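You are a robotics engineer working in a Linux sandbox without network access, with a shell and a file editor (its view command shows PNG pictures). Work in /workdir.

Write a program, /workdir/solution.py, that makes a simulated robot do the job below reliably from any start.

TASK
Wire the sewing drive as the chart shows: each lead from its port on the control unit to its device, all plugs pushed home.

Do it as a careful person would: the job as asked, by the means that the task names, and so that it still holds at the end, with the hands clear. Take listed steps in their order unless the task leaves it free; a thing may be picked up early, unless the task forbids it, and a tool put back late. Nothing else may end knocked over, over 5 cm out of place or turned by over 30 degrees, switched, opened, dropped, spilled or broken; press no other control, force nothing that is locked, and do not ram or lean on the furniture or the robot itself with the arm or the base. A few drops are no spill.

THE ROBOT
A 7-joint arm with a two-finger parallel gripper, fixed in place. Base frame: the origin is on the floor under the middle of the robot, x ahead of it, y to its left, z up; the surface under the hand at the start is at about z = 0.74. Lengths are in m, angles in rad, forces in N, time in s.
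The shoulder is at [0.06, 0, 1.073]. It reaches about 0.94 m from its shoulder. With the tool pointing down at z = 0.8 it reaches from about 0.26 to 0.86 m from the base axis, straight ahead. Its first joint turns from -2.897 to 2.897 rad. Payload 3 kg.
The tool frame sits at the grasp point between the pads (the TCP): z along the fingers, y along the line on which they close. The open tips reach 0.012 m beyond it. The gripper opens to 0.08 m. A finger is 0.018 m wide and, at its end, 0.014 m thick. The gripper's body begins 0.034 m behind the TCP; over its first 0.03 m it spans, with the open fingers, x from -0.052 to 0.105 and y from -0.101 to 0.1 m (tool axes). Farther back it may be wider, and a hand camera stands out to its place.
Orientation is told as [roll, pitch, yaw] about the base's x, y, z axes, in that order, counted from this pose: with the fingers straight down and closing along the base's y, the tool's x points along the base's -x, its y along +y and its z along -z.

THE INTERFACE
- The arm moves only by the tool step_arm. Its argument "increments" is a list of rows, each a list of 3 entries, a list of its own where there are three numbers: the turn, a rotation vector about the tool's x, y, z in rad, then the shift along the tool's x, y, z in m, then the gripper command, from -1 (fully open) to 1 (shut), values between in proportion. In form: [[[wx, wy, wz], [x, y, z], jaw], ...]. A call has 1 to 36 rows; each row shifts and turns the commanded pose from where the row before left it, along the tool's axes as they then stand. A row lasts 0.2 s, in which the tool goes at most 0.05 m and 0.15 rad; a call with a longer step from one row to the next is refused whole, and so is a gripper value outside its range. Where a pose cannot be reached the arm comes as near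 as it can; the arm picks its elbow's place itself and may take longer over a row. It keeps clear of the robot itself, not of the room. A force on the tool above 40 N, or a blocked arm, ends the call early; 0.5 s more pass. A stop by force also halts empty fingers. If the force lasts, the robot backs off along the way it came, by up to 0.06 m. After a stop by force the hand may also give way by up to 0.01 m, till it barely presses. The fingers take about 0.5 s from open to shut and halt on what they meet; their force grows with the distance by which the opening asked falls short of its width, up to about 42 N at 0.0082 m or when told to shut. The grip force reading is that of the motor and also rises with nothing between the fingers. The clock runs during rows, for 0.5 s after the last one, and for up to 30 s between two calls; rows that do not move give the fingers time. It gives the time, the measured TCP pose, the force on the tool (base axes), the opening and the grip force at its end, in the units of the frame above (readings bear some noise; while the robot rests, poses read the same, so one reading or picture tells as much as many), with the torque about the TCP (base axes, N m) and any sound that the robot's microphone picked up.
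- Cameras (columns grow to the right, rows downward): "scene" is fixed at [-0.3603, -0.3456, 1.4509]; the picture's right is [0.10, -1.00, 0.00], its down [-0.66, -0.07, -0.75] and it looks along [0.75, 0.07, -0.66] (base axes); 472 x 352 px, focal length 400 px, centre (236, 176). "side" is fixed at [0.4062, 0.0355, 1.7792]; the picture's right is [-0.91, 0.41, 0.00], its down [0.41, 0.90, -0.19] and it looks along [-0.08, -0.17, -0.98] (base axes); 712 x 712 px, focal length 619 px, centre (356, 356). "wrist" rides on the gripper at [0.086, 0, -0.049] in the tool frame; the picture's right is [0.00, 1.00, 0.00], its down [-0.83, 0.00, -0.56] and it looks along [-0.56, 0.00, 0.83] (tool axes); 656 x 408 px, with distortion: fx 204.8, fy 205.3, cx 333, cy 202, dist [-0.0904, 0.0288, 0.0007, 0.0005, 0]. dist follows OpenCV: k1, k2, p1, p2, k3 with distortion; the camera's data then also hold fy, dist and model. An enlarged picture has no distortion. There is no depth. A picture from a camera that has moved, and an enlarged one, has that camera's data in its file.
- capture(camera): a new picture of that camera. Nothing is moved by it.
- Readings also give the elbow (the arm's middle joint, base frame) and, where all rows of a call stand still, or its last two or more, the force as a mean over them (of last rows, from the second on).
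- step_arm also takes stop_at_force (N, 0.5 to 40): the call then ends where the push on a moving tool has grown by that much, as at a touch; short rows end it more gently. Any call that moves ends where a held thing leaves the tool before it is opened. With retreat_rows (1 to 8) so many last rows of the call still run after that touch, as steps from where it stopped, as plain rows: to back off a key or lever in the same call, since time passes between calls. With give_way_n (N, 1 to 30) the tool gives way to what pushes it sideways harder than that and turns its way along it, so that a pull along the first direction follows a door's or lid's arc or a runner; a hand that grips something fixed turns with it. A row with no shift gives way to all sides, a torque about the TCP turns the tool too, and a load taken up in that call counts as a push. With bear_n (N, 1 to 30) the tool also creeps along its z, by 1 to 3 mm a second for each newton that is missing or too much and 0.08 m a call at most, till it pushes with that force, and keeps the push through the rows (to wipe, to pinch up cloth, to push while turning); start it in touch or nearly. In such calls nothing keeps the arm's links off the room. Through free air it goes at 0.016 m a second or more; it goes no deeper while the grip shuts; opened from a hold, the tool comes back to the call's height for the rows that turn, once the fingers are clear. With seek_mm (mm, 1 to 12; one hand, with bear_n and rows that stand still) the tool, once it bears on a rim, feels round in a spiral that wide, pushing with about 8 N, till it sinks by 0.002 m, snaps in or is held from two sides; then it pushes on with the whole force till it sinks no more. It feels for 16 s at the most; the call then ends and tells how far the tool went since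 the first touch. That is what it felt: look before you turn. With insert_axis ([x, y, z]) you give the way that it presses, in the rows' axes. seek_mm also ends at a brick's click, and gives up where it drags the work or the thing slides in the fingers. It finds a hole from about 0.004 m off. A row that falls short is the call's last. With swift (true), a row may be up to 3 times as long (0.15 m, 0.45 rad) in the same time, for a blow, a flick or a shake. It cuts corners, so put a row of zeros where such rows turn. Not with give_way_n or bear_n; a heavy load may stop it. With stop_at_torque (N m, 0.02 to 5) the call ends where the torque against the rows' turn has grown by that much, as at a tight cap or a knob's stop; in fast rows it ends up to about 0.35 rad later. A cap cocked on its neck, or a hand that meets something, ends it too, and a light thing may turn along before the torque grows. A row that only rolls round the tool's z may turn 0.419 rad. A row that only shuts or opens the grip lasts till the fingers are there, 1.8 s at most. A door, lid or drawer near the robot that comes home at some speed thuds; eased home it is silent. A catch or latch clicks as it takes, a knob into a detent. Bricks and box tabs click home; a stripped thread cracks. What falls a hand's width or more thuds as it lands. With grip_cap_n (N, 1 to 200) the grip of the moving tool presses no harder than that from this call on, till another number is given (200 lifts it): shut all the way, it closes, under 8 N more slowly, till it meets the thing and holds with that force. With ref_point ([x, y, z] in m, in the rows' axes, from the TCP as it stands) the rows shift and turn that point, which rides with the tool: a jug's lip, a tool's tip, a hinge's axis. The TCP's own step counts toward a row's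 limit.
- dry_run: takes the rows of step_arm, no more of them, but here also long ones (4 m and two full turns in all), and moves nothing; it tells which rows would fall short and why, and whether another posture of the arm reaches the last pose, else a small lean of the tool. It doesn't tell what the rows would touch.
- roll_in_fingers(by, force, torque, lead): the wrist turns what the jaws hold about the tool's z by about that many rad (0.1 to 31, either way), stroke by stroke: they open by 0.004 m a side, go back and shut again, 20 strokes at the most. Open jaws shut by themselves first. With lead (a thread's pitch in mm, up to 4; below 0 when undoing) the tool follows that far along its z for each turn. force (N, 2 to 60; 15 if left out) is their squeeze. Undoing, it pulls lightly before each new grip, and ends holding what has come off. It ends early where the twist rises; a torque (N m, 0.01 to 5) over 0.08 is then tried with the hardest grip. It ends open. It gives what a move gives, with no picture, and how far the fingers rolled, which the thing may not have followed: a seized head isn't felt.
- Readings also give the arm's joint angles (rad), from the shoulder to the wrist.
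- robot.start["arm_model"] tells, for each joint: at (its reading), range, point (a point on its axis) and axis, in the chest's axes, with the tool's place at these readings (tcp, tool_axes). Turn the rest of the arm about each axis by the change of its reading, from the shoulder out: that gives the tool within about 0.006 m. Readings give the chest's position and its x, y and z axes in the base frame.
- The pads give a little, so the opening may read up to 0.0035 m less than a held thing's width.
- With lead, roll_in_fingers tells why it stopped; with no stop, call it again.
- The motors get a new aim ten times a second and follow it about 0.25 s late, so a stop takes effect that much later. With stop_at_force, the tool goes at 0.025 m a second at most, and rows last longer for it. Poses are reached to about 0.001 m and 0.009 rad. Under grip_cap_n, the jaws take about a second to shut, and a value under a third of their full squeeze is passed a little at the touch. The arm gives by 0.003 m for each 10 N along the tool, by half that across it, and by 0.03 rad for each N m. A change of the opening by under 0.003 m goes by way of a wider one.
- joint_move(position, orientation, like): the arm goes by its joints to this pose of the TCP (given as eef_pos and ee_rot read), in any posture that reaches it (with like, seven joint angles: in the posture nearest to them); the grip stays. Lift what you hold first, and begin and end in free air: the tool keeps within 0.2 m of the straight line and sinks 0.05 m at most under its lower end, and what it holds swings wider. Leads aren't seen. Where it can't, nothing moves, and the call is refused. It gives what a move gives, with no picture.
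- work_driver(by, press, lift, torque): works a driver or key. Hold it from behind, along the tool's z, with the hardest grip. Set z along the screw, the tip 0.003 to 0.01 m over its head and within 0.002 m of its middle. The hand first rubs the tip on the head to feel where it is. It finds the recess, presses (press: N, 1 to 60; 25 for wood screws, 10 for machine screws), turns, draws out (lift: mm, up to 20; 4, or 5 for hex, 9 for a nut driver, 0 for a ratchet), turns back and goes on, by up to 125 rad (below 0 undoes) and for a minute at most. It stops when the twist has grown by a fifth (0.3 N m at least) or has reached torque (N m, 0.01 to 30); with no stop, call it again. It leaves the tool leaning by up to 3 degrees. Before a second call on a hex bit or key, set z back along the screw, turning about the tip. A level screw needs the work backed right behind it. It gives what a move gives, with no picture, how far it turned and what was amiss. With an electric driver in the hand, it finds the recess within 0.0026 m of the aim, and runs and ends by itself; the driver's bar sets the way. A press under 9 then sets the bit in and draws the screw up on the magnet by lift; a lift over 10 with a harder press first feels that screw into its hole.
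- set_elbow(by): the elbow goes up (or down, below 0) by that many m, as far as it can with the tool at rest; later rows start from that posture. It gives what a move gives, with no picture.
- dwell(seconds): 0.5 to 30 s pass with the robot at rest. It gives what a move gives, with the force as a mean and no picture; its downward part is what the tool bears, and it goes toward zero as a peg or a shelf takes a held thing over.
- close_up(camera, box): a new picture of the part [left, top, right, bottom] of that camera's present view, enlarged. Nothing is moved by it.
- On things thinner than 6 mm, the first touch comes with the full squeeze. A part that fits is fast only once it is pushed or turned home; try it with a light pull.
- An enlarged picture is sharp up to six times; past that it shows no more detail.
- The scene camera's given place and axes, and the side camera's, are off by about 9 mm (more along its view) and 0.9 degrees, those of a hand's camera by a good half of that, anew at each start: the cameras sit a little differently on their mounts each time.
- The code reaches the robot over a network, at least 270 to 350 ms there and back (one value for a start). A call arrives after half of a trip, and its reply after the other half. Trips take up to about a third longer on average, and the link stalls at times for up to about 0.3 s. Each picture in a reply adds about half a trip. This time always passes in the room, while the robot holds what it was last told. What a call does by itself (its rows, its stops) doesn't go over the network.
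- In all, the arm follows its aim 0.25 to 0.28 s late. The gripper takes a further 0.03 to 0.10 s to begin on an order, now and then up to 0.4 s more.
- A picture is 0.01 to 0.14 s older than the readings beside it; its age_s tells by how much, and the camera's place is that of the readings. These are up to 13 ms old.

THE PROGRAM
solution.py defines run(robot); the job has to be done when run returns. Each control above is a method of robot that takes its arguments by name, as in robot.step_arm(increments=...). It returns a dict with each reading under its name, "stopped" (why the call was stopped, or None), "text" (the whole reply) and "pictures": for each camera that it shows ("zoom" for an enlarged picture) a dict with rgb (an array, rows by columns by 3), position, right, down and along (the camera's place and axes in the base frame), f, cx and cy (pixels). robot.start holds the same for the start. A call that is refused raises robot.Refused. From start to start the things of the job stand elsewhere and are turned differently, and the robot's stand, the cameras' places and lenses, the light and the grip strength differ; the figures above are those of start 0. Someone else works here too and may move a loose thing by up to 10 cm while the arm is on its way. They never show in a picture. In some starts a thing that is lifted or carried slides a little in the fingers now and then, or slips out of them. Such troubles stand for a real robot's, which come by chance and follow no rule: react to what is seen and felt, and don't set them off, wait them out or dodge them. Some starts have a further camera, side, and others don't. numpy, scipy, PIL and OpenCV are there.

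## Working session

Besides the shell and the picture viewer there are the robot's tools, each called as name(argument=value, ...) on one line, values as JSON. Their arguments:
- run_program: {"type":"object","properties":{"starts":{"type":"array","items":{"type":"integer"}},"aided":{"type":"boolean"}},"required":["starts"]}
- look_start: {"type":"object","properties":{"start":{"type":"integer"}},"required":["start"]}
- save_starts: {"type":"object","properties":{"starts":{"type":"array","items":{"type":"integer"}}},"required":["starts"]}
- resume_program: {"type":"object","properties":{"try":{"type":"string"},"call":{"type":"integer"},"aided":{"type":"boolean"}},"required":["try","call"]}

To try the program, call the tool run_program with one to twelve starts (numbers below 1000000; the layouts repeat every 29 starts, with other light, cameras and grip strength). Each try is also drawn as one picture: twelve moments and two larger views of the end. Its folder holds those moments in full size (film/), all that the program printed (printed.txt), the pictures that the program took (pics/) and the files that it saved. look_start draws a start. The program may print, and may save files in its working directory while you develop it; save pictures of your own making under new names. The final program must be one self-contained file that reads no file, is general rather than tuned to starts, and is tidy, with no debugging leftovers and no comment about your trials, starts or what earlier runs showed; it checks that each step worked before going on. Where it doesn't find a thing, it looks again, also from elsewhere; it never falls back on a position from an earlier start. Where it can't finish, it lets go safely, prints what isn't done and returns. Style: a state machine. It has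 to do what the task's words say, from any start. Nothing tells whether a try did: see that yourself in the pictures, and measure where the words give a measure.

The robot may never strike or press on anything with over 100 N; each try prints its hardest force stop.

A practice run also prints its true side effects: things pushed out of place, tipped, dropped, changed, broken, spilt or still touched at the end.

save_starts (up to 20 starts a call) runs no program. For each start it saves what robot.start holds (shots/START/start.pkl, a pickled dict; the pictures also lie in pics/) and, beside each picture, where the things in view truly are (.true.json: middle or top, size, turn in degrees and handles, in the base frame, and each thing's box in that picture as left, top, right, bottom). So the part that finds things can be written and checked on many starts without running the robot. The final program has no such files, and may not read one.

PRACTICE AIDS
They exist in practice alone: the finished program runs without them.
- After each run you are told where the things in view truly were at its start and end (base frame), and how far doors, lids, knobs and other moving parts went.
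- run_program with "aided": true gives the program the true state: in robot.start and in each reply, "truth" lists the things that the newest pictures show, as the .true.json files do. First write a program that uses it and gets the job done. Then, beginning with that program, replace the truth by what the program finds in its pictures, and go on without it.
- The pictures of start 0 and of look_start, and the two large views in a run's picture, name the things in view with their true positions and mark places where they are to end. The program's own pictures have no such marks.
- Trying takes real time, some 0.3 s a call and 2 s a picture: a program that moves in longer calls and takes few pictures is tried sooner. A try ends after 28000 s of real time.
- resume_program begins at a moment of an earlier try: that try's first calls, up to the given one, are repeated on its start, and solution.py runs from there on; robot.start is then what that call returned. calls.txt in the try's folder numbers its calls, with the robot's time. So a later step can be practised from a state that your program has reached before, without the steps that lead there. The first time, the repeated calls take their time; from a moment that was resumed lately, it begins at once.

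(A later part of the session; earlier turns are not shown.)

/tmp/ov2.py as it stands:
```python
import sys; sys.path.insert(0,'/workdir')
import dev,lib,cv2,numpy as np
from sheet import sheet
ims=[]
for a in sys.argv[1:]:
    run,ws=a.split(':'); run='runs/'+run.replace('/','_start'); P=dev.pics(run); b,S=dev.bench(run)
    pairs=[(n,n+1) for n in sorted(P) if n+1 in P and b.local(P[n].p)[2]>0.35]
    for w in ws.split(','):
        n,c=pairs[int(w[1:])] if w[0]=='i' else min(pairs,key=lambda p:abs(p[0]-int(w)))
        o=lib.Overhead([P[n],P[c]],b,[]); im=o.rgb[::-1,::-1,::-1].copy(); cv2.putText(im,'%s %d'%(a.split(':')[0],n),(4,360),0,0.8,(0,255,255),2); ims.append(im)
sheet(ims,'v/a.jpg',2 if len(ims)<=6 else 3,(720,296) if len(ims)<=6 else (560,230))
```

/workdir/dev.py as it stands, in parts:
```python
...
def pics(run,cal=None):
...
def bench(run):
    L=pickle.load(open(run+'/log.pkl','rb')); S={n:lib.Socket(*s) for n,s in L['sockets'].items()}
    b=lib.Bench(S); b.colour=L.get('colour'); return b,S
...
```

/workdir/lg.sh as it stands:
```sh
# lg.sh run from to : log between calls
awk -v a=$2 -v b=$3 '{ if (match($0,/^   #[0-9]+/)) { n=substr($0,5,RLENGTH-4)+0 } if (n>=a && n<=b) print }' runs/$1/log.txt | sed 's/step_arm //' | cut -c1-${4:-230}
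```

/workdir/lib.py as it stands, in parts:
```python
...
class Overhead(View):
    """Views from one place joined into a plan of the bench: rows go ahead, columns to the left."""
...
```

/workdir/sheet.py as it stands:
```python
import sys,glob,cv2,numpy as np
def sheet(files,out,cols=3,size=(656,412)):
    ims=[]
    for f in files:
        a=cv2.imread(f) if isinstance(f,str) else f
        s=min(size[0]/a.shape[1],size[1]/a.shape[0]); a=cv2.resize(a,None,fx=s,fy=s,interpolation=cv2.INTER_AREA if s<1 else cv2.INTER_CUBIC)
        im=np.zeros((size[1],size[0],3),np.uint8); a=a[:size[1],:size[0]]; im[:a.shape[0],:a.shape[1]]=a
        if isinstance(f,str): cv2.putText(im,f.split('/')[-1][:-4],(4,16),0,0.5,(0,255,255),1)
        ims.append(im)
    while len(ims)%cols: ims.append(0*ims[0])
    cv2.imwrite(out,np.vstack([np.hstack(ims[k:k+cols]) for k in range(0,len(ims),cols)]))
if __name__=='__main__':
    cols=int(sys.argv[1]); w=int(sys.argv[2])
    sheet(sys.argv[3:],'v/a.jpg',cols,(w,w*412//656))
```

run_program(starts=[27,28,0,6,8,11,15,18,19,21], aided=true)

```text
start 27: the program ran to its end; ended at 866 s after 459 calls; force stops 0; side effects: none; picture: runs/020_start27/film.png
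truly, at the start (base frame, m): green lead middle [0.281, 0.23, 0.743]; green plug middle [0.302, 0.341, 0.748], turned -46.0 degrees; green plug middle [0.393, 0.248, 0.748], turned -46.0 degrees; yellow lead middle [0.128, 0.34, 0.744]; yellow plug middle [0.097, 0.447, 0.748], turned -20.0 degrees; yellow plug middle [0.22, 0.404, 0.748], turned -19.0 degrees; red lead middle [0.393, 0.068, 0.743]; red plug middle [0.387, 0.18, 0.748], turned -32.0 degrees; red plug middle [0.497, 0.112, 0.748], turned -32.0 degrees; blue lead middle [0.193, 0.361, 0.743]; blue plug middle [0.188, 0.472, 0.748], turned -33.0 degrees; blue plug middle [0.297, 0.402, 0.748], turned -33.0 degrees
truly, at the end (base frame, m): green lead middle [0.161, 0.471, 0.773]; green plug middle [0.289, 0.454, 0.776], turned 135.0 degrees; green plug middle [0.142, 0.601, 0.776], turned 135.0 degrees; yellow lead middle [0.325, 0.301, 0.763]; yellow plug middle [0.319, 0.421, 0.776], turned -45.0 degrees; yellow plug middle [0.448, 0.292, 0.776], turned -45.0 degrees; red lead middle [0.224, 0.403, 0.763]; red plug middle [0.213, 0.53, 0.776], turned -45.0 degrees; red plug middle [0.352, 0.392, 0.776], turned -45.0 degrees; blue lead middle [0.395, 0.233, 0.764]; blue plug middle [0.382, 0.359, 0.776], turned -45.0 degrees; blue plug middle [0.522, 0.218, 0.776], turned -45.0 degrees; pink footbed middle [0.587, 0.057, 0.762], turned -45.0 degrees; heel strap middle [0.696, 0.145, 0.771], turned -45.0 degrees; cork midsole middle [0.651, -0.007, 0.766], turned -45.0 degrees; sole board middle [0.651, -0.007, 0.75], turned -45.0 degrees
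T 31 CARRY_LEAD a move was cut short
T 65 CARRY_LEAD a move was cut short
T 154 CARRY_LEAD a move was cut short
T 363 CHOOSE the free green plug cannot be taken
T 369 CHOOSE the free green plug cannot be taken
END 8 5 459

start 28: the program ran to its end; ended at 1028 s after 592 calls; force stops 0; side effects: drive yellow lead a on the floor; drive yellow lead b on the floor; picture: runs/020_start28/film.png
truly, at the start (base frame, m): green lead middle [0.348, 0.252, 0.743]; green plug middle [0.316, 0.361, 0.748], turned -19.0 degrees; green plug middle [0.439, 0.319, 0.748], turned -19.0 degrees; yellow lead middle [0.123, 0.429, 0.743]; yellow plug middle [0.107, 0.54, 0.748], turned -27.0 degrees; yellow plug middle [0.222, 0.481, 0.748], turned -27.0 degrees; red lead middle [0.474, 0.126, 0.743]; red plug middle [0.546, 0.214, 0.748], turned -75.0 degrees; red plug middle [0.58, 0.088, 0.748], turned -75.0 degrees; blue lead middle [0.286, 0.331, 0.744]; blue plug middle [0.312, 0.44, 0.748], turned -49.0 degrees; blue plug middle [0.397, 0.342, 0.748], turned -49.0 degrees; wiring chart middle [0.702, 0.507, 0.873], turned -48.0 degrees
truly, at the end (base frame, m): green lead middle [0.266, 0.436, 0.768]; green plug middle [0.248, 0.566, 0.776], turned -45.0 degrees; green plug middle [0.395, 0.418, 0.777], turned -45.0 degrees; yellow lead middle [0.389, 0.004, 0.003]; yellow plug middle [0.276, 0.007, 0.008], turned 38.0 degrees; yellow plug middle [0.412, 0.142, 0.008], turned 12.0 degrees; red lead middle [0.33, 0.367, 0.766]; red plug middle [0.319, 0.495, 0.776], turned -45.0 degrees; red plug middle [0.458, 0.356, 0.777], turned -45.0 degrees; blue lead middle [0.502, 0.197, 0.764]; blue plug middle [0.488, 0.324, 0.776], turned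 -45.0 degrees; blue plug middle [0.628, 0.183, 0.776], turned -45.0 degrees
T 32 CARRY_LEAD a move was cut short
T 153 CARRY_LEAD a move was cut short
T 178 CARRY_LEAD a move was cut short
T 385 CHOOSE a lead is not to be seen
T 397 CHOOSE a lead is not to be seen
T 409 CHOOSE a lead is not to be seen
T 421 CHOOSE a lead is not to be seen
T 433 CHOOSE a lead is not to be seen
T 445 CHOOSE a lead is not to be seen
T 457 CHOOSE a lead is not to be seen
T 469 CHOOSE a lead is not to be seen
T 481 CHOOSE a lead is not to be seen
T 493 CHOOSE a lead is not to be seen
T 505 CHOOSE a lead is not to be seen
T 517 CHOOSE a lead is not to be seen
T 529 CHOOSE a lead is not to be seen
T 541 CHOOSE a lead is not to be seen
T 553 CHOOSE a lead is not to be seen
T 565 CHOOSE a lead is not to be seen
T 577 CHOOSE a lead is not to be seen
T 589 CHOOSE a lead is not to be seen
Not done: the yellow lead is not plugged into lamp.
Not done: the yellow lead is not plugged into B.
END 6 21 592

start 0: the program ran to its end; ended at 311 s after 156 calls; force stops 0; side effects: none; picture: runs/020_start0/film.png
truly, at the start (base frame, m): green lead middle [0.211, -0.243, 0.743]; green plug middle [0.317, -0.207, 0.748], turned -106.0 degrees; green plug middle [0.281, -0.332, 0.748], turned -106.0 degrees; yellow lead middle [0.423, -0.004, 0.743]; yellow plug middle [0.53, -0.038, 0.748], turned -144.0 degrees; yellow plug middle [0.425, -0.115, 0.748], turned -144.0 degrees; red lead middle [0.037, -0.31, 0.741]; red plug middle [0.143, -0.274, 0.748], turned -106.0 degrees; red plug middle [0.107, -0.399, 0.748], turned -106.0 degrees; blue lead middle [0.367, -0.049, 0.744]; blue plug middle [0.469, -0.097, 0.748], turned -150.0 degrees; blue plug middle [0.354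, -0.16, 0.748], turned -151.0 degrees; heel strap middle [0.145, -0.626, 0.771], turned -135.0 degrees; pink footbed middle [0.057, -0.516, 0.762], turned -135.0 degrees; instep strap middle [0.097, -0.695, 0.774], turned -135.0 degrees; cork midsole middle [-0.007, -0.58, 0.766], turned -135.0 degrees
truly, at the end (base frame, m): green lead middle [0.211, -0.243, 0.743]; green plug middle [0.317, -0.207, 0.748], turned -106.0 degrees; green plug middle [0.281, -0.332, 0.748], turned -106.0 degrees; yellow lead middle [0.423, -0.004, 0.743]; yellow plug middle [0.53, -0.038, 0.748], turned -144.0 degrees; yellow plug middle [0.425, -0.115, 0.748], turned -144.0 degrees; red lead middle [0.656, -0.046, 0.781]; red plug middle [0.642, 0.053, 0.749], turned -139.0 degrees; red plug middle [0.571, -0.003, 0.754], turned -160.0 degrees; blue lead middle [0.367, -0.049, 0.744]; blue plug middle [0.469, -0.097, 0.748], turned -150.0 degrees; blue plug middle [0.354, -0.16, 0.748], turned -151.0 degrees
T 33 CARRY_LEAD a move was cut short
T 39 CHOOSE a lead is out of reach
T 45 CHOOSE a lead is out of reach
T 51 CHOOSE a lead is out of reach
T 57 CHOOSE a lead is out of reach
T 63 CHOOSE a lead is out of reach
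T 69 CHOOSE a lead is out of reach
T 75 CHOOSE a lead is out of reach
T 81 CHOOSE a lead is out of reach
T 87 CHOOSE a lead is out of reach
T 93 CHOOSE a lead is out of reach
T 99 CHOOSE a lead is out of reach
T 105 CHOOSE a lead is out of reach
T 111 CHOOSE a lead is out of reach
T 117 CHOOSE a lead is out of reach
T 123 CHOOSE a lead is out of reach
T 129 CHOOSE a lead is out of reach
T 135 CHOOSE a lead is out of reach
T 141 CHOOSE a lead is out of reach
T 147 CHOOSE a lead is out of reach
T 153 CHOOSE a lead is out of reach
Not done: the green lead is not plugged into treadle.
Not done: the green lead is not plugged into A.
Not done: the yellow lead is not plugged into lamp.
Not done: the yellow lead is not plugged into B.
Not done: the red lead is not plugged into motor.
Not done: the red lead is not plugged into C.
Not done: the blue lead is not plugged into lift.
Not done: the blue lead is not plugged into D.
END 0 21 156

start 6: the program ran to its end; ended at 762 s after 402 calls; force stops 0; side effects: none; picture: runs/020_start6/film.png
truly, at the start (base frame, m): green lead middle [0.368, 0.192, 0.743]; green plug middle [0.358, 0.305, 0.748], turned -30.0 degrees; green plug middle [0.47, 0.239, 0.748], turned -30.0 degrees; yellow lead middle [0.076, 0.556, 0.743]; yellow plug middle [0.115, 0.661, 0.748], turned -56.0 degrees; yellow plug middle [0.188, 0.553, 0.748], turned -56.0 degrees; red lead middle [0.471, 0.057, 0.743]; red plug middle [0.476, 0.17, 0.748], turned -37.0 degrees; red plug middle [0.579, 0.091, 0.748], turned -37.0 degrees; blue lead middle [0.193, 0.383, 0.743]; blue plug middle [0.268, 0.466, 0.748], turned -78.0 degrees; blue plug middle [0.295, 0.339, 0.748], turned -78.0 degrees; wiring chart middle [0.599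, 0.61, 0.873], turned -46.0 degrees
truly, at the end (base frame, m): green lead middle [0.232, 0.473, 0.762]; green plug middle [0.212, 0.601, 0.776], turned -45.0 degrees; green plug middle [0.36, 0.454, 0.776], turned -45.0 degrees; yellow lead middle [0.396, 0.299, 0.762]; yellow plug middle [0.39, 0.421, 0.776], turned -45.0 degrees; yellow plug middle [0.519, 0.293, 0.776], turned -45.0 degrees; red lead middle [0.297, 0.404, 0.758]; red plug middle [0.283, 0.531, 0.776], turned -45.0 degrees; red plug middle [0.422, 0.391, 0.776], turned -45.0 degrees; blue lead middle [0.466, 0.233, 0.765]; blue plug middle [0.452, 0.359, 0.777], turned -45.0 degrees; blue plug middle [0.593, 0.218, 0.776], turned -45.0 degrees; pink footbed middle [0.657, 0.057, 0.762], turned -45.0 degrees; heel strap middle [0.767, 0.145, 0.771], turned -45.0 degrees; cork midsole middle [0.721, -0.007, 0.766], turned -45.0 degrees; sole board middle [0.721, -0.007, 0.75], turned -45.0 degrees
END 8 0 402

start 8: the program ran to its end; ended at 461 s after 216 calls; force stops 0; side effects: none; picture: runs/020_start8/film.png
truly, at the start (base frame, m): green lead middle [0.203, -0.249, 0.745]; green plug middle [0.302, -0.252, 0.748], turned -137.0 degrees; green plug middle [0.247, -0.362, 0.748], turned -129.0 degrees; yellow lead middle [0.394, -0.014, 0.743]; yellow plug middle [0.495, -0.062, 0.748], turned -151.0 degrees; yellow plug middle [0.381, -0.125, 0.748], turned -151.0 degrees; red lead middle [0.018, -0.482, 0.743]; red plug middle [0.131, -0.493, 0.748], turned -130.0 degrees; red plug middle [0.046, -0.592, 0.748], turned -130.0 degrees; blue lead middle [0.214, -0.256, 0.743]; blue plug middle [0.293, -0.334, 0.748], turned -169.0 degrees; blue plug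 middle [0.163, -0.358, 0.748], turned -173.0 degrees
truly, at the end (base frame, m): green lead middle [0.36, -0.081, 0.744]; green plug middle [0.432, -0.128, 0.748], turned -170.0 degrees; green plug middle [0.386, -0.183, 0.748], turned -125.0 degrees; yellow lead middle [0.117, -0.335, 0.743]; yellow plug middle [0.215, -0.367, 0.748], turned -148.0 degrees; yellow plug middle [0.145, -0.429, 0.748], turned -117.0 degrees; red lead middle [0.216, -0.169, 0.746]; red plug middle [0.257, -0.253, 0.75], turned 166.0 degrees; red plug middle [0.244, -0.207, 0.749], turned -81.0 degrees; blue lead middle [0.375, -0.068, 0.744]; blue plug middle [0.454, -0.139, 0.748], turned -176.0 degrees; blue plug middle [0.309, -0.174, 0.748], turned 176.0 degrees
T 93 CHOOSE a lead is out of reach
T 99 CHOOSE a lead is out of reach
T 105 CHOOSE a lead is out of reach
T 111 CHOOSE a lead is out of reach
T 117 CHOOSE a lead is out of reach
T 123 CHOOSE a lead is out of reach
T 129 CHOOSE a lead is out of reach
T 135 CHOOSE a lead is out of reach
T 141 CHOOSE a lead is out of reach
T 147 CHOOSE a lead is out of reach
T 153 CHOOSE a lead is out of reach
T 159 CHOOSE a lead is out of reach
T 165 CHOOSE a lead is out of reach
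T 171 CHOOSE a lead is out of reach
T 177 CHOOSE a lead is out of reach
T 183 CHOOSE a lead is out of reach
T 189 CHOOSE a lead is out of reach
T 195 CHOOSE a lead is out of reach
T 201 CHOOSE a lead is out of reach
T 207 CHOOSE a lead is out of reach
T 213 CHOOSE a lead is out of reach
Not done: the green lead is not plugged into treadle.
Not done: the green lead is not plugged into A.
Not done: the yellow lead is not plugged into lamp.
Not done: the yellow lead is not plugged into B.
Not done: the red lead is not plugged into motor.
Not done: the red lead is not plugged into C.
Not done: the blue lead is not plugged into lift.
Not done: the blue lead is not plugged into D.
END 0 21 216

start 11: the program ran to its end; ended at 687 s after 376 calls; force stops 0; side effects: none; picture: runs/020_start11/film.png
truly, at the start (base frame, m): green lead middle [0.2, 0.322, 0.745]; green plug middle [0.162, 0.43, 0.748], turned -15.0 degrees; green plug middle [0.288, 0.393, 0.748], turned -16.0 degrees; yellow lead middle [-0.026, 0.571, 0.743]; yellow plug middle [0.014, 0.675, 0.748], turned -57.0 degrees; yellow plug middle [0.085, 0.567, 0.748], turned -57.0 degrees; red lead middle [0.261, 0.194, 0.743]; red plug middle [0.326, 0.286, 0.748], turned -70.0 degrees; red plug middle [0.37, 0.164, 0.748], turned -70.0 degrees; blue lead middle [0.116, 0.402, 0.743]; blue plug middle [0.137, 0.511, 0.748], turned -47.0 degrees; blue plug middle [0.226, 0.416, 0.748], turned -47.0 degrees; pink footbed middle [0.551, 0.092, 0.762], turned -45.0 degrees; heel strap middle [0.661, 0.18, 0.771], turned -45.0 degrees; cork midsole middle [0.615, 0.028, 0.766], turned -45.0 degrees; instep strap middle [0.73, 0.132, 0.774], turned -45.0 degrees
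truly, at the end (base frame, m): green lead middle [0.124, 0.507, 0.77]; green plug middle [0.106, 0.637, 0.776], turned -45.0 degrees; green plug middle [0.254, 0.489, 0.776], turned -45.0 degrees; yellow lead middle [0.289, 0.334, 0.764]; yellow plug middle [0.284, 0.457, 0.776], turned -45.0 degrees; yellow plug middle [0.413, 0.328, 0.776], turned -45.0 degrees; red lead middle [0.192, 0.435, 0.764]; red plug middle [0.177, 0.566, 0.776], turned -45.0 degrees; red plug middle [0.316, 0.427, 0.776], turned -45.0 degrees; blue lead middle [0.36, 0.268, 0.766]; blue plug middle [0.346, 0.394, 0.776], turned -45.0 degrees; blue plug middle [0.487, 0.254, 0.776], turned -45.0 degrees; pink footbed middle [0.551, 0.092, 0.762], turned -45.0 degrees; heel strap middle [0.661, 0.18, 0.771], turned -45.0 degrees; cork midsole middle [0.615, 0.028, 0.766], turned -45.0 degrees; sole board middle [0.615, 0.028, 0.75], turned -45.0 degrees
T 32 CARRY_LEAD a move was cut short
T 172 ALIGN_PLUG a move was cut short
T 211 ALIGN_PLUG a move was cut short
END 8 3 376

start 15: the program ran to its end; ended at 671 s after 376 calls; force stops 0; side effects: none; picture: runs/020_start15/film.png
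truly, at the start (base frame, m): green lead middle [0.317, 0.207, 0.744]; green plug middle [0.341, 0.319, 0.748], turned -45.0 degrees; green plug middle [0.428, 0.222, 0.748], turned -48.0 degrees; yellow lead middle [0.139, 0.401, 0.743]; yellow plug middle [0.132, 0.513, 0.748], turned -32.0 degrees; yellow plug middle [0.242, 0.443, 0.748], turned -32.0 degrees; red lead middle [0.503, -0.024, 0.743]; red plug middle [0.53, 0.085, 0.748], turned -49.0 degrees; red plug middle [0.615, -0.013, 0.748], turned -49.0 degrees; blue lead middle [0.297, 0.262, 0.743]; blue plug middle [0.301, 0.374, 0.748], turned -37.0 degrees; blue plug middle [0.404, 0.295, 0.748], turned -37.0 degrees; pink footbed middle [0.693, -0.049, 0.762], turned -45.0 degrees
truly, at the end (base frame, m): green lead middle [0.266, 0.365, 0.769]; green plug middle [0.248, 0.495, 0.776], turned -45.0 degrees; green plug middle [0.396, 0.347, 0.776], turned -45.0 degrees; yellow lead middle [0.43, 0.193, 0.767]; yellow plug middle [0.425, 0.315, 0.776], turned -45.0 degrees; yellow plug middle [0.554, 0.186, 0.776], turned -45.0 degrees; red lead middle [0.331, 0.298, 0.766]; red plug middle [0.458, 0.285, 0.776], turned 135.0 degrees; red plug middle [0.319, 0.424, 0.776], turned 135.0 degrees; blue lead middle [0.501, 0.126, 0.767]; blue plug middle [0.488, 0.253, 0.776], turned -45.0 degrees; blue plug middle [0.628, 0.112, 0.776], turned -45.0 degrees; pink footbed middle [0.693, -0.049, 0.762], turned -45.0 degrees; heel strap middle [0.802, 0.039, 0.771], turned -45.0 degrees; cork midsole middle [0.757, -0.113, 0.766], turned -45.0 degrees; sole board middle [0.757, -0.113, 0.75], turned -45.0 degrees
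T 66 CARRY_LEAD a move was cut short
T 91 CHOOSE a lead is out of reach
T 180 ALIGN_PLUG a move was cut short
T 246 ALIGN_PLUG a move was cut short
END 8 4 376

start 18: the program ran to its end; ended at 534 s after 253 calls; force stops 0; side effects: none; picture: runs/020_start18/film.png
truly, at the start (base frame, m): green lead middle [0.406, 0.155, 0.743]; green plug middle [0.437, 0.264, 0.748], turned -51.0 degrees; green plug middle [0.519, 0.163, 0.748], turned -51.0 degrees; yellow lead middle [0.238, 0.287, 0.744]; yellow plug middle [0.255, 0.397, 0.748], turned -44.0 degrees; yellow plug middle [0.348, 0.306, 0.748], turned -45.0 degrees; red lead middle [0.551, -0.004, 0.743]; red plug middle [0.558, 0.108, 0.748], turned -39.0 degrees; red plug middle [0.66, 0.027, 0.748], turned -39.0 degrees; blue lead middle [0.316, 0.293, 0.743]; blue plug middle [0.32, 0.405, 0.748], turned -38.0 degrees; blue plug middle [0.423, 0.325, 0.748], turned -38.0 degrees
truly, at the end (base frame, m): green lead middle [0.191, 0.409, 0.743]; green plug middle [0.228, 0.503, 0.748], turned -57.0 degrees; green plug middle [0.287, 0.445, 0.748], turned -37.0 degrees; yellow lead middle [0.445, 0.158, 0.743]; yellow plug middle [0.48, 0.229, 0.748], turned -78.0 degrees; yellow plug middle [0.545, 0.2, 0.748], turned -38.0 degrees; red lead middle [0.351, 0.473, 0.785]; red plug middle [0.252, 0.457, 0.748], turned -46.0 degrees; red plug middle [0.319, 0.388, 0.751], turned -68.0 degrees; blue lead middle [0.543, 0.051, 0.743]; blue plug middle [0.572, 0.148, 0.748], turned -53.0 degrees; blue plug middle [0.634, 0.09, 0.748], turned -29.0 degrees
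T 32 CARRY_LEAD a move was cut short
T 125 CARRY_LEAD a move was cut short
T 142 CARRY_LEAD a move was cut short
T 148 CHOOSE a lead is out of reach
T 154 CHOOSE a lead is out of reach
T 160 CHOOSE a lead is out of reach
T 166 CHOOSE a lead is out of reach
T 172 CHOOSE a lead is out of reach
T 178 CHOOSE a lead is out of reach
T 184 CHOOSE a lead is out of reach
T 190 CHOOSE a lead is out of reach
T 196 CHOOSE a lead is out of reach
T 202 CHOOSE a lead is out of reach
T 208 CHOOSE a lead is out of reach
T 214 CHOOSE a lead is out of reach
T 220 CHOOSE a lead is out of reach
T 226 CHOOSE a lead is out of reach
T 232 CHOOSE a lead is out of reach
T 238 CHOOSE a lead is out of reach
T 244 CHOOSE a lead is out of reach
T 250 CHOOSE a lead is out of reach
Not done: the green lead is not plugged into treadle.
Not done: the green lead is not plugged into A.
Not done: the yellow lead is not plugged into lamp.
Not done: the yellow lead is not plugged into B.
Not done: the red lead is not plugged into motor.
Not done: the red lead is not plugged into C.
Not done: the blue lead is not plugged into lift.
Not done: the blue lead is not plugged into D.
END 0 21 253

start 19: the program ran to its end; ended at 733 s after 389 calls; force stops 0; side effects: none; picture: runs/020_start19/film.png
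truly, at the start (base frame, m): green lead middle [0.393, 0.135, 0.743]; green plug middle [0.356, 0.241, 0.748], turned -16.0 degrees; green plug middle [0.481, 0.206, 0.748], turned -16.0 degrees; yellow lead middle [0.112, 0.445, 0.743]; yellow plug middle [0.141, 0.553, 0.748], turned -51.0 degrees; yellow plug middle [0.224, 0.453, 0.748], turned -51.0 degrees; red lead middle [0.493, -0.012, 0.743]; red plug middle [0.493, 0.101, 0.748], turned -35.0 degrees; red plug middle [0.599, 0.026, 0.748], turned -35.0 degrees; blue lead middle [0.219, 0.331, 0.743]; blue plug middle [0.267, 0.432, 0.748], turned -61.0 degrees; blue plug middle [0.33, 0.318, 0.748], turned -61.0 degrees
truly, at the end (base frame, m): green lead middle [0.231, 0.401, 0.766]; green plug middle [0.212, 0.531, 0.776], turned -45.0 degrees; green plug middle [0.36, 0.383, 0.776], turned -45.0 degrees; yellow lead middle [0.396, 0.229, 0.761]; yellow plug middle [0.39, 0.35, 0.777], turned -45.0 degrees; yellow plug middle [0.519, 0.222, 0.776], turned -45.0 degrees; red lead middle [0.295, 0.332, 0.762]; red plug middle [0.283, 0.46, 0.776], turned -45.0 degrees; red plug middle [0.422, 0.321, 0.776], turned -45.0 degrees; blue lead middle [0.466, 0.162, 0.763]; blue plug middle [0.452, 0.288, 0.776], turned -45.0 degrees; blue plug middle [0.593, 0.148, 0.776], turned -45.0 degrees; pink footbed middle [0.657, -0.014, 0.762], turned -45.0 degrees; heel strap middle [0.767, 0.074, 0.771], turned -45.0 degrees; cork midsole middle [0.721, -0.078, 0.766], turned -45.0 degrees; sole board middle [0.721, -0.078, 0.75], turned -45.0 degrees
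T 110 CARRY_LEAD a move was cut short
T 148 CARRY_LEAD a move was cut short
END 8 2 389

start 21: the program ran to its end; ended at 724 s after 380 calls; force stops 0; side effects: drive red lead b on the floor; picture: runs/020_start21/film.png
truly, at the start (base frame, m): green lead middle [0.275, -0.149, 0.745]; green plug middle [0.348, -0.242, 0.748], turned -173.0 degrees; green plug middle [0.222, -0.24, 0.748], turned -169.0 degrees; yellow lead middle [0.394, -0.05, 0.743]; yellow plug middle [0.497, -0.009, 0.748], turned -104.0 degrees; yellow plug middle [0.466, -0.135, 0.748], turned -104.0 degrees; red lead middle [0.081, -0.267, 0.742]; red plug middle [0.17, -0.336, 0.748], turned -163.0 degrees; red plug middle [0.046, -0.375, 0.748], turned -163.0 degrees; blue lead middle [0.277, -0.163, 0.743]; blue plug middle [0.39, -0.169, 0.748], turned -131.0 degrees; blue plug middle [0.299, -0.274, 0.748], turned -131.0 degrees
truly, at the end (base frame, m): green lead middle [0.511, -0.158, 0.776]; green plug middle [0.513, -0.133, 0.748], turned -25.0 degrees; green plug middle [0.406, -0.115, 0.75], turned 92.0 degrees; yellow lead middle [0.158, -0.299, 0.743]; yellow plug middle [0.249, -0.333, 0.748], turned -150.0 degrees; yellow plug middle [0.196, -0.392, 0.748], turned -119.0 degrees; red lead middle [0.133, -0.147, 0.053]; red plug middle [0.174, -0.009, 0.057], turned -72.0 degrees; red plug middle [0.225, -0.188, 0.01], turned -67.0 degrees; blue lead middle [0.28, -0.158, 0.743]; blue plug middle [0.39, -0.167, 0.748], turned -135.0 degrees; blue plug middle [0.299, -0.274, 0.748], turned -135.0 degrees
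T 51 CARRY_LEAD a move was cut short
T 149 CARRY_LEAD a move was cut short
T 161 CHOOSE a lead is out of reach
T 173 CHOOSE a lead is out of reach
T 185 CHOOSE a lead is out of reach
T 197 CHOOSE a lead is out of reach
T 209 CHOOSE a lead is out of reach
T 221 CHOOSE a lead is out of reach
T 233 CHOOSE a lead is out of reach
T 245 CHOOSE a lead is out of reach
T 257 CHOOSE a lead is out of reach
T 269 CHOOSE a lead is out of reach
T 281 CHOOSE a lead is out of reach
T 293 CHOOSE a lead is out of reach
T 305 CHOOSE a lead is out of reach
T 317 CHOOSE a lead is out of reach
T 329 CHOOSE a lead is out of reach
T 341 CHOOSE a lead is out of reach
T 353 CHOOSE a lead is out of reach
T 365 CHOOSE a lead is out of reach
T 377 CHOOSE a lead is out of reach
Not done: the green lead is not plugged into treadle.
Not done: the green lead is not plugged into A.
Not done: the yellow lead is not plugged into lamp.
Not done: the yellow lead is not plugged into B.
Not done: the red lead is not plugged into motor.
Not done: the red lead is not plugged into C.
Not done: the blue lead is not plugged into lift.
Not done: the blue lead is not plugged into D.
END 0 21 380
```

```bash
cd /workdir; for s in 27 28 0 8 11 15 18 19 21; do echo "== $s"; grep -h -A0 "FAULT\|dropped at" runs/020_start$s/log.txt | tr '\n' ' '; echo; done; grep -v '^   #\|^STATE\|fit\|truth\|gap' runs/020_start8/log.txt | head -34 | cut -c1-170; python3 /tmp/ov2.py 020/0:i1 020/8:i3,i4 020/18:i-1 020/21:51,130,155 020/28:158,184 020/27:360 020/15:88 020/11:175
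```

```text
== 27
FAULT 29 cable --     dropped at [-0.114 -0.081  0.29 ] -- FAULT 63 cable --     dropped at [-0.193  0.109  0.174] -- FAULT 152 cable --     dropped at [-0.097  0.081  0.232] 
== 28
FAULT 30 cable --     dropped at [-0.169  0.256  0.117] -- FAULT 151 cable --     dropped at [-0.12   0.104  0.274] -- FAULT 176 cable --     dropped at [-0.144  0.078  0.154] 
== 0
FAULT 31 cable --     dropped at [-0.097  0.345  0.26 ] 
== 8

== 11
FAULT 30 cable --     dropped at [-0.155  0.399  0.134] -- FAULT 170 plug --     dropped at [-0.078 -0.022  0.067] -- FAULT 209 plug --     dropped at [-0.106 -0.155  0.068] 
== 15
FAULT 64 cable --     dropped at [-0.117  0.026  0.259] -- FAULT 178 plug --     dropped at [-0.065 -0.16   0.061] -- FAULT 244 plug --     dropped at [-0.03  -0.264  0.045] 
== 18
FAULT 30 cable --     dropped at [-0.095  0.294  0.259] -- FAULT 123 cable --     dropped at [-0.202  0.398  0.06 ] -- FAULT 140 cable --     dropped at [-0.098  0.226  0.26 ] 
== 19
FAULT 108 cable --     dropped at [-0.089 -0.066  0.262] -- FAULT 146 cable --     dropped at [-0.176 -0.255  0.101] 
== 21
FAULT 49 cable --     dropped at [-0.143  0.034  0.373] -- FAULT 147 cable --     dropped at [-0.095  0.242  0.282] 
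shoulder?
    lead green [(-98, 86, -1), (-59, -31, 4)] bend [-213.0, 6.0] len 306 {}
    lead yellow [(-95, 356, -15), (-131, 231, -15)] bend [-245.0, 331.0] len 294 {}
    lead red [(-49, -206, 5), (-39, -336, 5)] bend [-178.0, -281.0] len 302 {}
    lead blue [(-45, 22, -33), (-120, -89, -43)] bend [-191.0, 44.0] len 306 {'green': 11}
    plan ready [] stuck [] [('yellow', 0.4), ('green', 0.255), ('blue', -0.105), ('red', 0.08), ('blue', -0.25), ('yellow', -0.105)]
    carry yellow [-0.215  0.4    0.025] handle [-0.245  0.331] 67 s 0.0
    lead green [(-98, 86, -1), (-59, -31, 2)] bend [-213.0, 6.0] len 306 {}
    lead yellow [(-80, 452, -10), (-82, 341, 13)] bend [-215.0, 396.0] len 296 {}
    lead red [(-49, -206, 5), (-38, -336, 5)] bend [-177.0, -281.0] len 302 {}
    lead blue [(-45, 22, -33), (-119, -89, -42)] bend [-190.0, 45.0] len 308 {'green': 13}
    plan ready [] stuck [] [('green', 0.255), ('blue', -0.105), ('red', 0.08), ('blue', -0.25), ('yellow', -0.105)]
    carry green [-0.203  0.22   0.025] handle [-0.191 -0.024] 145 s -0.038
    lead green [(-94, 267, -35), (-88, 193, 11)] bend [-223.0, 252.0] len 298 {'blue': 14}
    lead yellow [(-80, 453, -13), (-69, 348, 10)] bend [-209.0, 401.0] len 294 {}
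    lead red [(-49, -207, 5), (-38, -336, 5)] bend [-177.0, -281.0] len 302 {}
    lead blue [(-69, 280, -46), (-147, 147, -51)] bend [-209.0, 292.0] len 302 {'green': 14}
    plan ready [] stuck [] [('yellow', -0.105), ('red', 0.08), ('blue', -0.25), ('green', 0.255)]
    carry yellow [-0.215 -0.104  0.025] handle [-0.209  0.401] 94 s 0.001
    lead green [(-94, 267, -35), (-88, 193, 11)] bend [-224.0, 251.0] len 298 {'blue': 13}
    lead yellow [(-77, -58, -15), (-82, -151, 18)] bend [-215.0, -102.0] len 302 {}
    lead red [(-49, -207, 5), (-38, -337, 5)] bend [-178.0, -281.0] len 304 {}
    lead blue [(-69, 274, -39), (-147, 147, -51)] bend [-209.0, 290.0] len 300 {'green': 15}
    plan ready ['yellow'] stuck [] [('red', 0.08), ('green', -0.25), ('blue', 0.4), ('green', 0.255), ('blue', -0.25)]
    carry red [-0.189  0.08   0.08 ] handle [-0.178 -0.281] 89 s 0.001
    lead green [(-94, 267, -35), (-88, 193, 11)] bend [-224.0, 251.0] len 296 {'blue': 13}
    lead yellow [(-77, -58, -15), (-82, -151, 18)] bend [-215.0, -100.0] len 304 {}
    lead red [(-171, 75, 54), (-128, 55, -59)] bend [-249.0, 111.0] len 144 {}
    lead blue [(-69, 274, -39), (-147, 147, -51)] bend [-209.0, 291.0] len 300 {'green': 16}
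    plan ready ['yellow'] stuck ['red'] None
TROUBLE CHOOSE a lead is out of reach
    lead green [(-94, 267, -34), (-88, 193, 11)] bend [-224.0, 251.0] len 298 {'blue': 13}
    lead yellow [(-77, -58, -15), (-82, -151, 18)] bend [-215.0, -100.0] len 304 {}
    lead red [(-171, 75, 54), (-128, 55, -59)] bend [-248.0, 112.0] len 142 {}
```

View /workdir/v/a.jpg

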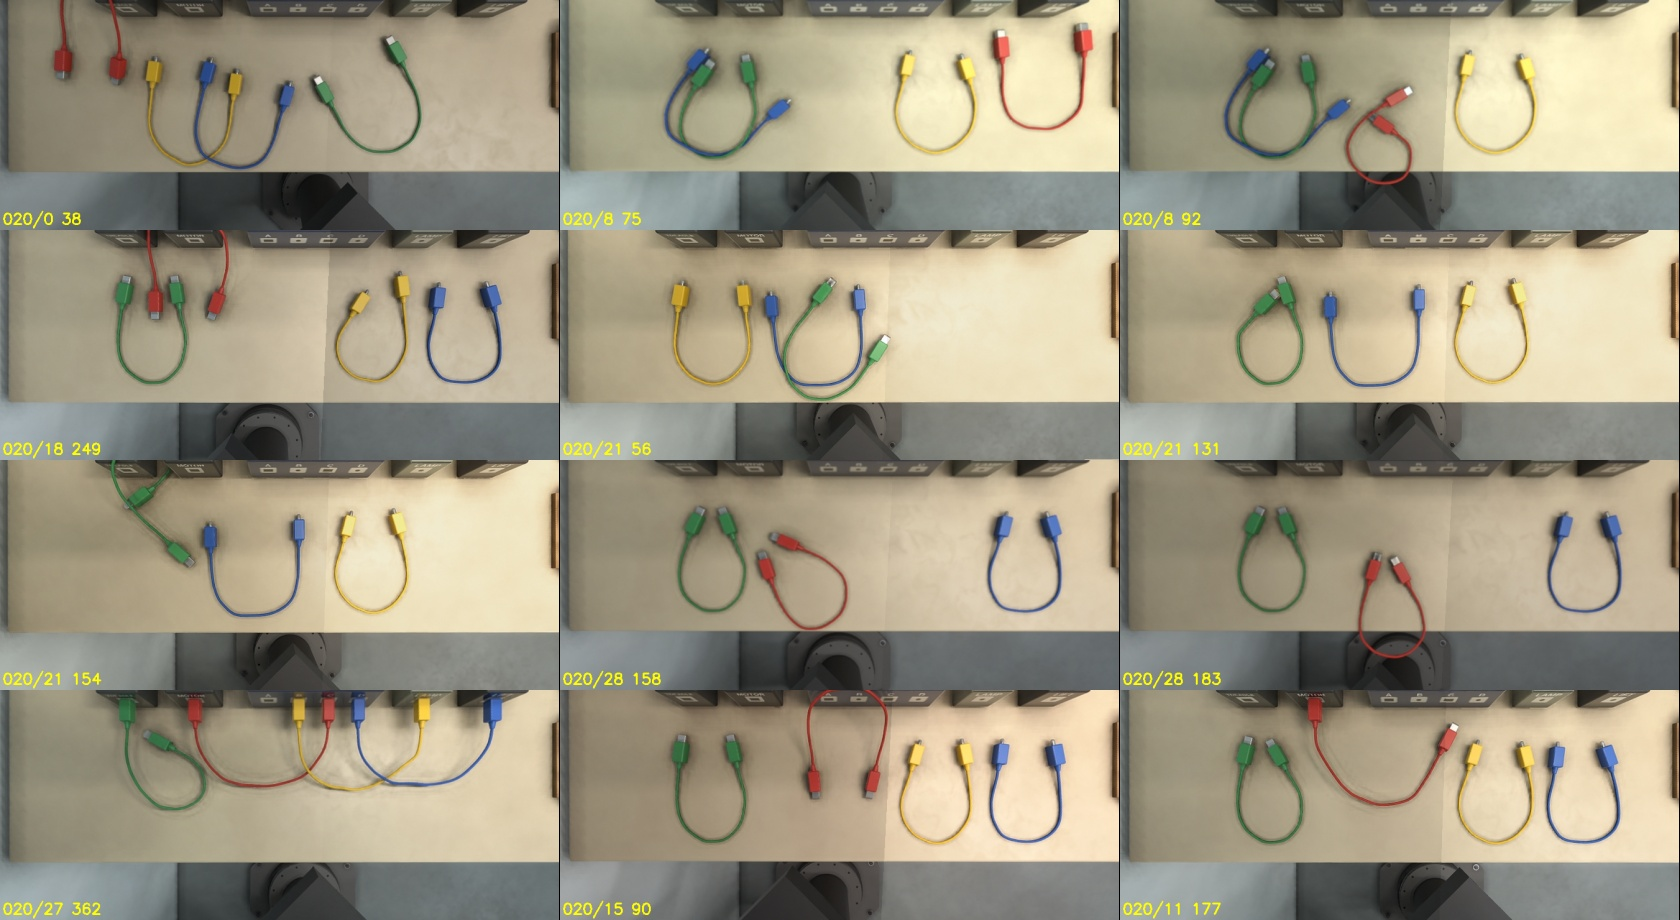

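```bash
cd /workdir; cat runs/*/log.txt | grep -o "stopped in row [0-9]*: [^;]*" | sed 's/[0-9.-]\+/N/g' | cut -c1-150 | sort | uniq -c | sort -rn; cat runs/*/log.txt | grep -o "heard: [a-z ,]*" | sort | uniq -c; grep -l "left the\|slip" runs/*/log.txt; sh lg.sh 020_start28 60 160 200 | grep -v "^   #\|^STATE" | head -40
```

```text
     70 stopped in row N: the force on the tool changed by as much as was asked
     44 stopped in row N: it sank and bears again, or is held from two sides
     13 stopped in row N: the force on the tool passed its limit at N N (the readings are from after the stop)
      2 stopped in row N: the arm was blocked
      1 heard: pop
    225 heard: snap
      4 heard: thud
      2 heard: thud, thud
      1 heard: thud, thud, thud
    lead green [(-111, 80, 28), (-54, -36, 24)] bend [-206.0, -37.0] len 300 {'blue': 4}
    lead yellow [] bend 0 len 0 {}
    lead red [(-81, 432, -18), (-75, 387, 30)] bend [-215.0, 396.0] len 302 {}
    lead blue [(-56, 140, -6), (-65, 11, -5)] bend [-195.0, 85.0] len 308 {}
    plan ready [] stuck [] [('blue', -0.25), ('green', 0.255), ('red', 0.08)]
    carry blue [-0.215 -0.25   0.025] handle [-0.195  0.085] 85 s 0.0
    lead green [(-111, 79, 26), (-54, -36, 24)] bend [-205.0, -37.0] len 300 {}
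    lead yellow [] bend 0 len 0 {}
    lead red [(-80, 432, -18), (-75, 386, 30)] bend [-214.0, 395.0] len 300 {}
    lead blue [(-79, -210, -15), (-79, -285, 14)] bend [-214.0, -247.0] len 302 {}
    plan ready ['blue'] stuck [] [('green', 0.255), ('red', 0.08)]
    carry green [-0.215  0.255  0.025] handle [-0.205 -0.037] 116 s 0.0
    lead green [(-74, 279, -25), (-76, 226, 20)] bend [-213.0, 255.0] len 300 {}
    lead yellow [] bend 0 len 0 {}
    lead red [(-81, 432, -18), (-75, 387, 30)] bend [-214.0, 396.0] len 302 {}
    lead blue [(-79, -209, -15), (-79, -285, 13)] bend [-214.0, -247.0] len 302 {}
    plan ready ['green', 'blue'] stuck [] [('red', 0.08)]
    carry red [-0.215  0.08   0.025] handle [-0.214  0.396] 92 s 0.0
    lead green [(-74, 279, -25), (-75, 226, 21)] bend [-213.0, 256.0] len 300 {}
    lead yellow [] bend 0 len 0 {}
    lead red [(-75, 121, -12), (-112, 108, 71)] bend [-216.0, 72.0] len 142 {}
    lead blue [(-79, -210, -15), (-79, -286, 14)] bend [-214.0, -247.0] len 302 {}
    plan ready ['green', 'blue'] stuck [] [('red', 0.08)]
    carry red [-0.212  0.062  0.025] handle [-0.213  0.064] 113 s -0.018
FAULT 151 cable
    dropped at [-0.12   0.104  0.274]
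TROUBLE CARRY_LEAD a move was cut short
```

```bash
cd /workdir; sh lg.sh 020_start8 36 52 150 | grep "#"; python3 - <<'EOF'
import dev,lib,cv2,numpy as np
from sheet import sheet
run='runs/020_start8'; P=dev.pics(run); b,S=dev.bench(run); print(sorted(P)[:22])
o=lib.Overhead([P[36],P[37]],b,[]) if 36 in P else None
ims=[cv2.resize(o.rgb[::-1,::-1,::-1][:, 300:700].copy(),None,fx=2,fy=2)]+[P[n].rgb[...,::-1].copy() for n in sorted(P) if 37<n<45]
sheet(ims,'v/a.jpg',2,(800,600))
EOF
```

```text
   #36 joint_move t=72.3 p=[0.2924, -0.2939, 1.0848] q=[-1.0, -0.32, 0.11, 2.33, -0.01, 1.48, -0.12] F=[-0.3, 0.6, -0.1] w=0.0797 
   #37 close_up wrist
   #38 close_up wrist
   #39 joint_move t=81.6 p=[0.1592, -0.2644, 0.9104] q=[-1.0, -0.36, -0.22, 2.87, -0.1, 0.93, -2.88] F=[0.2, -0.4, 0.5] w=0.0797 
   #40 t=83.6 p=[0.1588, -0.2646, 0.7991] q=[-0.94, 0.06, -0.26, 2.89, 0.05, 0.47, -3.0] F=[-0.6, 1.1, 0.5] w=0.0378 
   #41 close_up wrist
   #42 t=85.9 p=[0.1591, -0.2654, 0.7732] q=[-0.98, 0.17, -0.16, 2.97, 0.22, 0.12, -3.1] F=[-0.4, 0.0, 0.3] w=0.0178 
   #43 t=88.4 p=[0.1587, -0.2645, 0.759] q=[-1.29, 0.26, 0.16, 3.0, 0.3, -0.12, -3.18] F=[-1.0, -0.3, 0.8] w=0.0178 
   #44 t=89.9 p=[0.1588, -0.2641, 0.7548] q=[-1.29, 0.29, 0.16, 3.0, 0.3, -0.15, -3.18] F=[0.2, -0.1, -0.6] w=0.0178 
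   #45 t=90.9 p=[0.1585, -0.2646, 0.753] q=[-1.28, 0.29, 0.14, 2.99, 0.3, -0.14, -3.18] F=[0.3, 1.0, -0.8] w=0.0178 
   #46 t=93.2 p=[0.1585, -0.265, 0.753] q=[-1.28, 0.3, 0.14, 2.99, 0.3, -0.14, -3.18] F=[-0.2, 0.2, 0.0] w=0.0037 ['mean force: [0.06, -0.25, 0.03]']
   #47 t=97.8 p=[0.2515, -0.2985, 1.044] q=[-0.75, -0.59, -0.24, 2.7, -0.16, 1.03, -2.62] F=[-0.1, 0.2, -0.5] w=0.0037 
   #48 t=101.9 p=[0.4574, -0.1168, 1.0393] q=[-0.6, -0.38, 0.3, 2.54, 0.14, 0.98, -1.53] F=[0.4, -0.2, -0.1] w=0.0037 
   #49 t=107.0 p=[0.3358, -0.0877, 0.793] q=[-0.65, 0.09, 0.32, 2.89, -0.11, 0.4, -1.36] F=[0.3, 0.7, 0.5] w=0.0037 
   #50 t=109.7 p=[0.3232, -0.0837, 0.7656] q=[-0.45, 0.21, 0.02, 2.99, -0.41, 0.02, -1.16] F=[-0.1, -0.6, 0.5] w=0.0037 
   #51 t=111.2 p=[0.3233, -0.0838, 0.7651] q=[-0.45, 0.21, 0.01, 2.99, -0.42, 0.02, -1.16] F=[-0.3, -0.4, -0.8] w=0.0235 ['mean force: [-0.25, 0.15, -
   #52 t=112.9 p=[0.3234, -0.0833, 0.7949] q=[-0.74, 0.06, 0.41, 2.93, -0.08, 0.4, -1.39] F=[-0.7, 0.2, -0.4] w=0.0235 
[2, 4, 6, 8, 10, 12, 14, 16, 19, 20, 23, 37, 38, 41, 55, 56, 59, 75, 76, 79, 92, 93]Traceback (most recent call last):
  File "<stdin>", line 5, in <module>
AttributeError: 'NoneType' object has no attribute 'rgb'
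```

View /workdir/v/a.jpg

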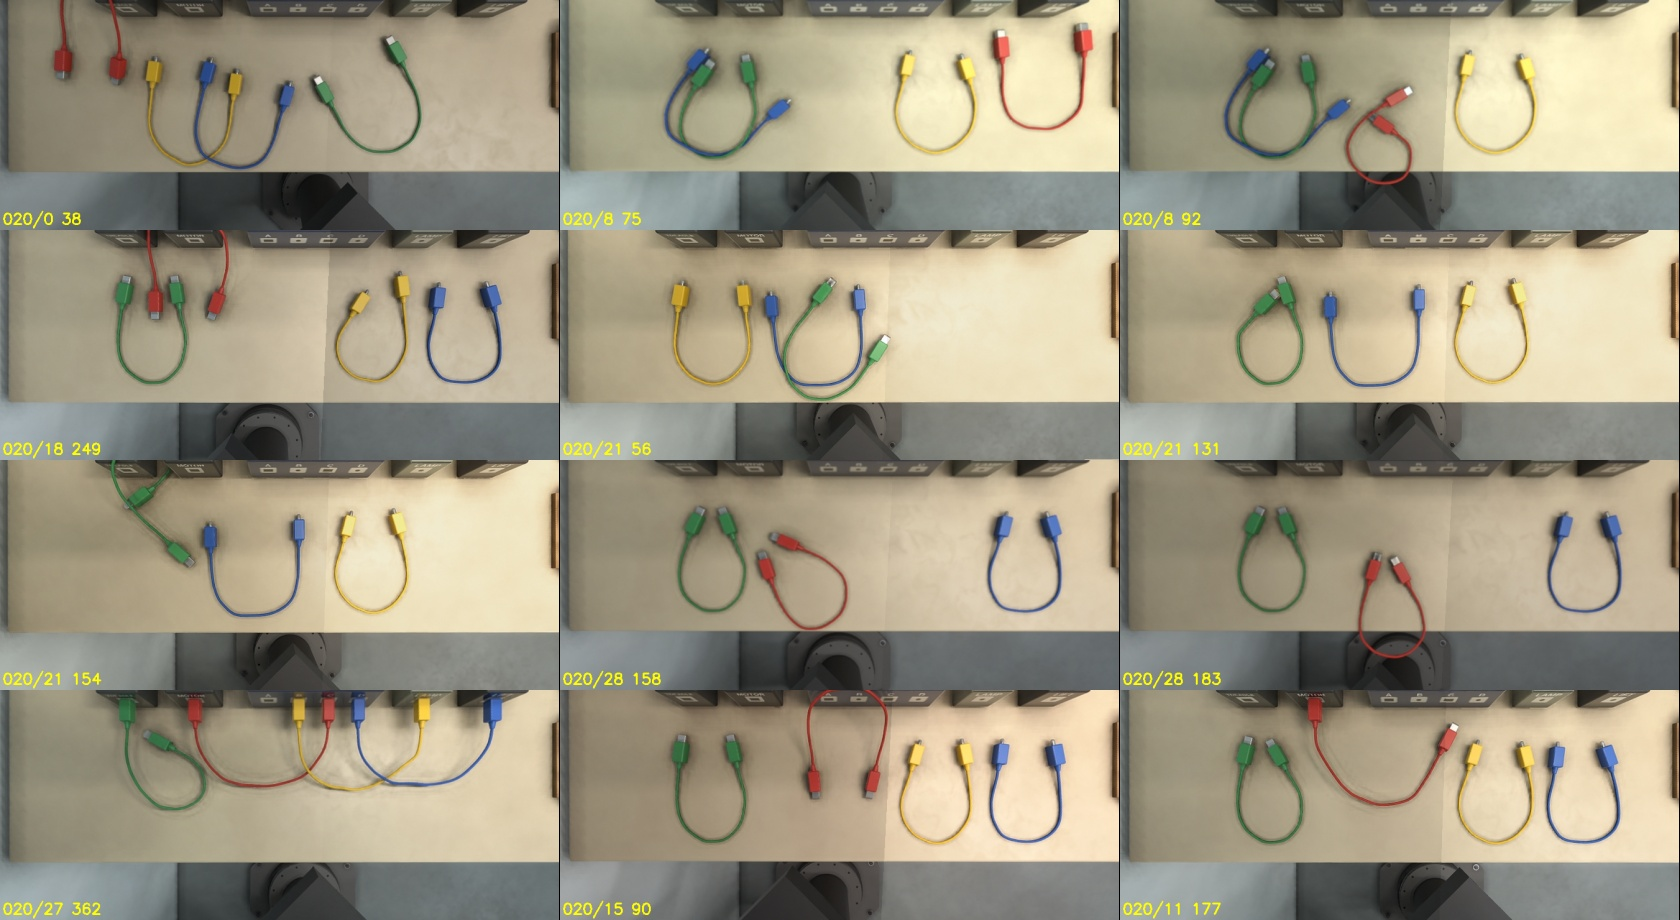

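```bash
cd /workdir; python3 - <<'EOF'
import dev,lib,cv2,numpy as np
from sheet import sheet
run='runs/020_start8'; P=dev.pics(run); b,S=dev.bench(run)
o=lib.Overhead([P[37],P[38]],b,[])
ims=[cv2.resize(o.rgb[::-1,::-1,::-1][:, 300:700].copy(),None,fx=2,fy=2)]+[P[41].rgb[...,::-1].copy()]
sheet(ims,'v/a.jpg',2,(640,480))
EOF
```

```text
(no output)
```

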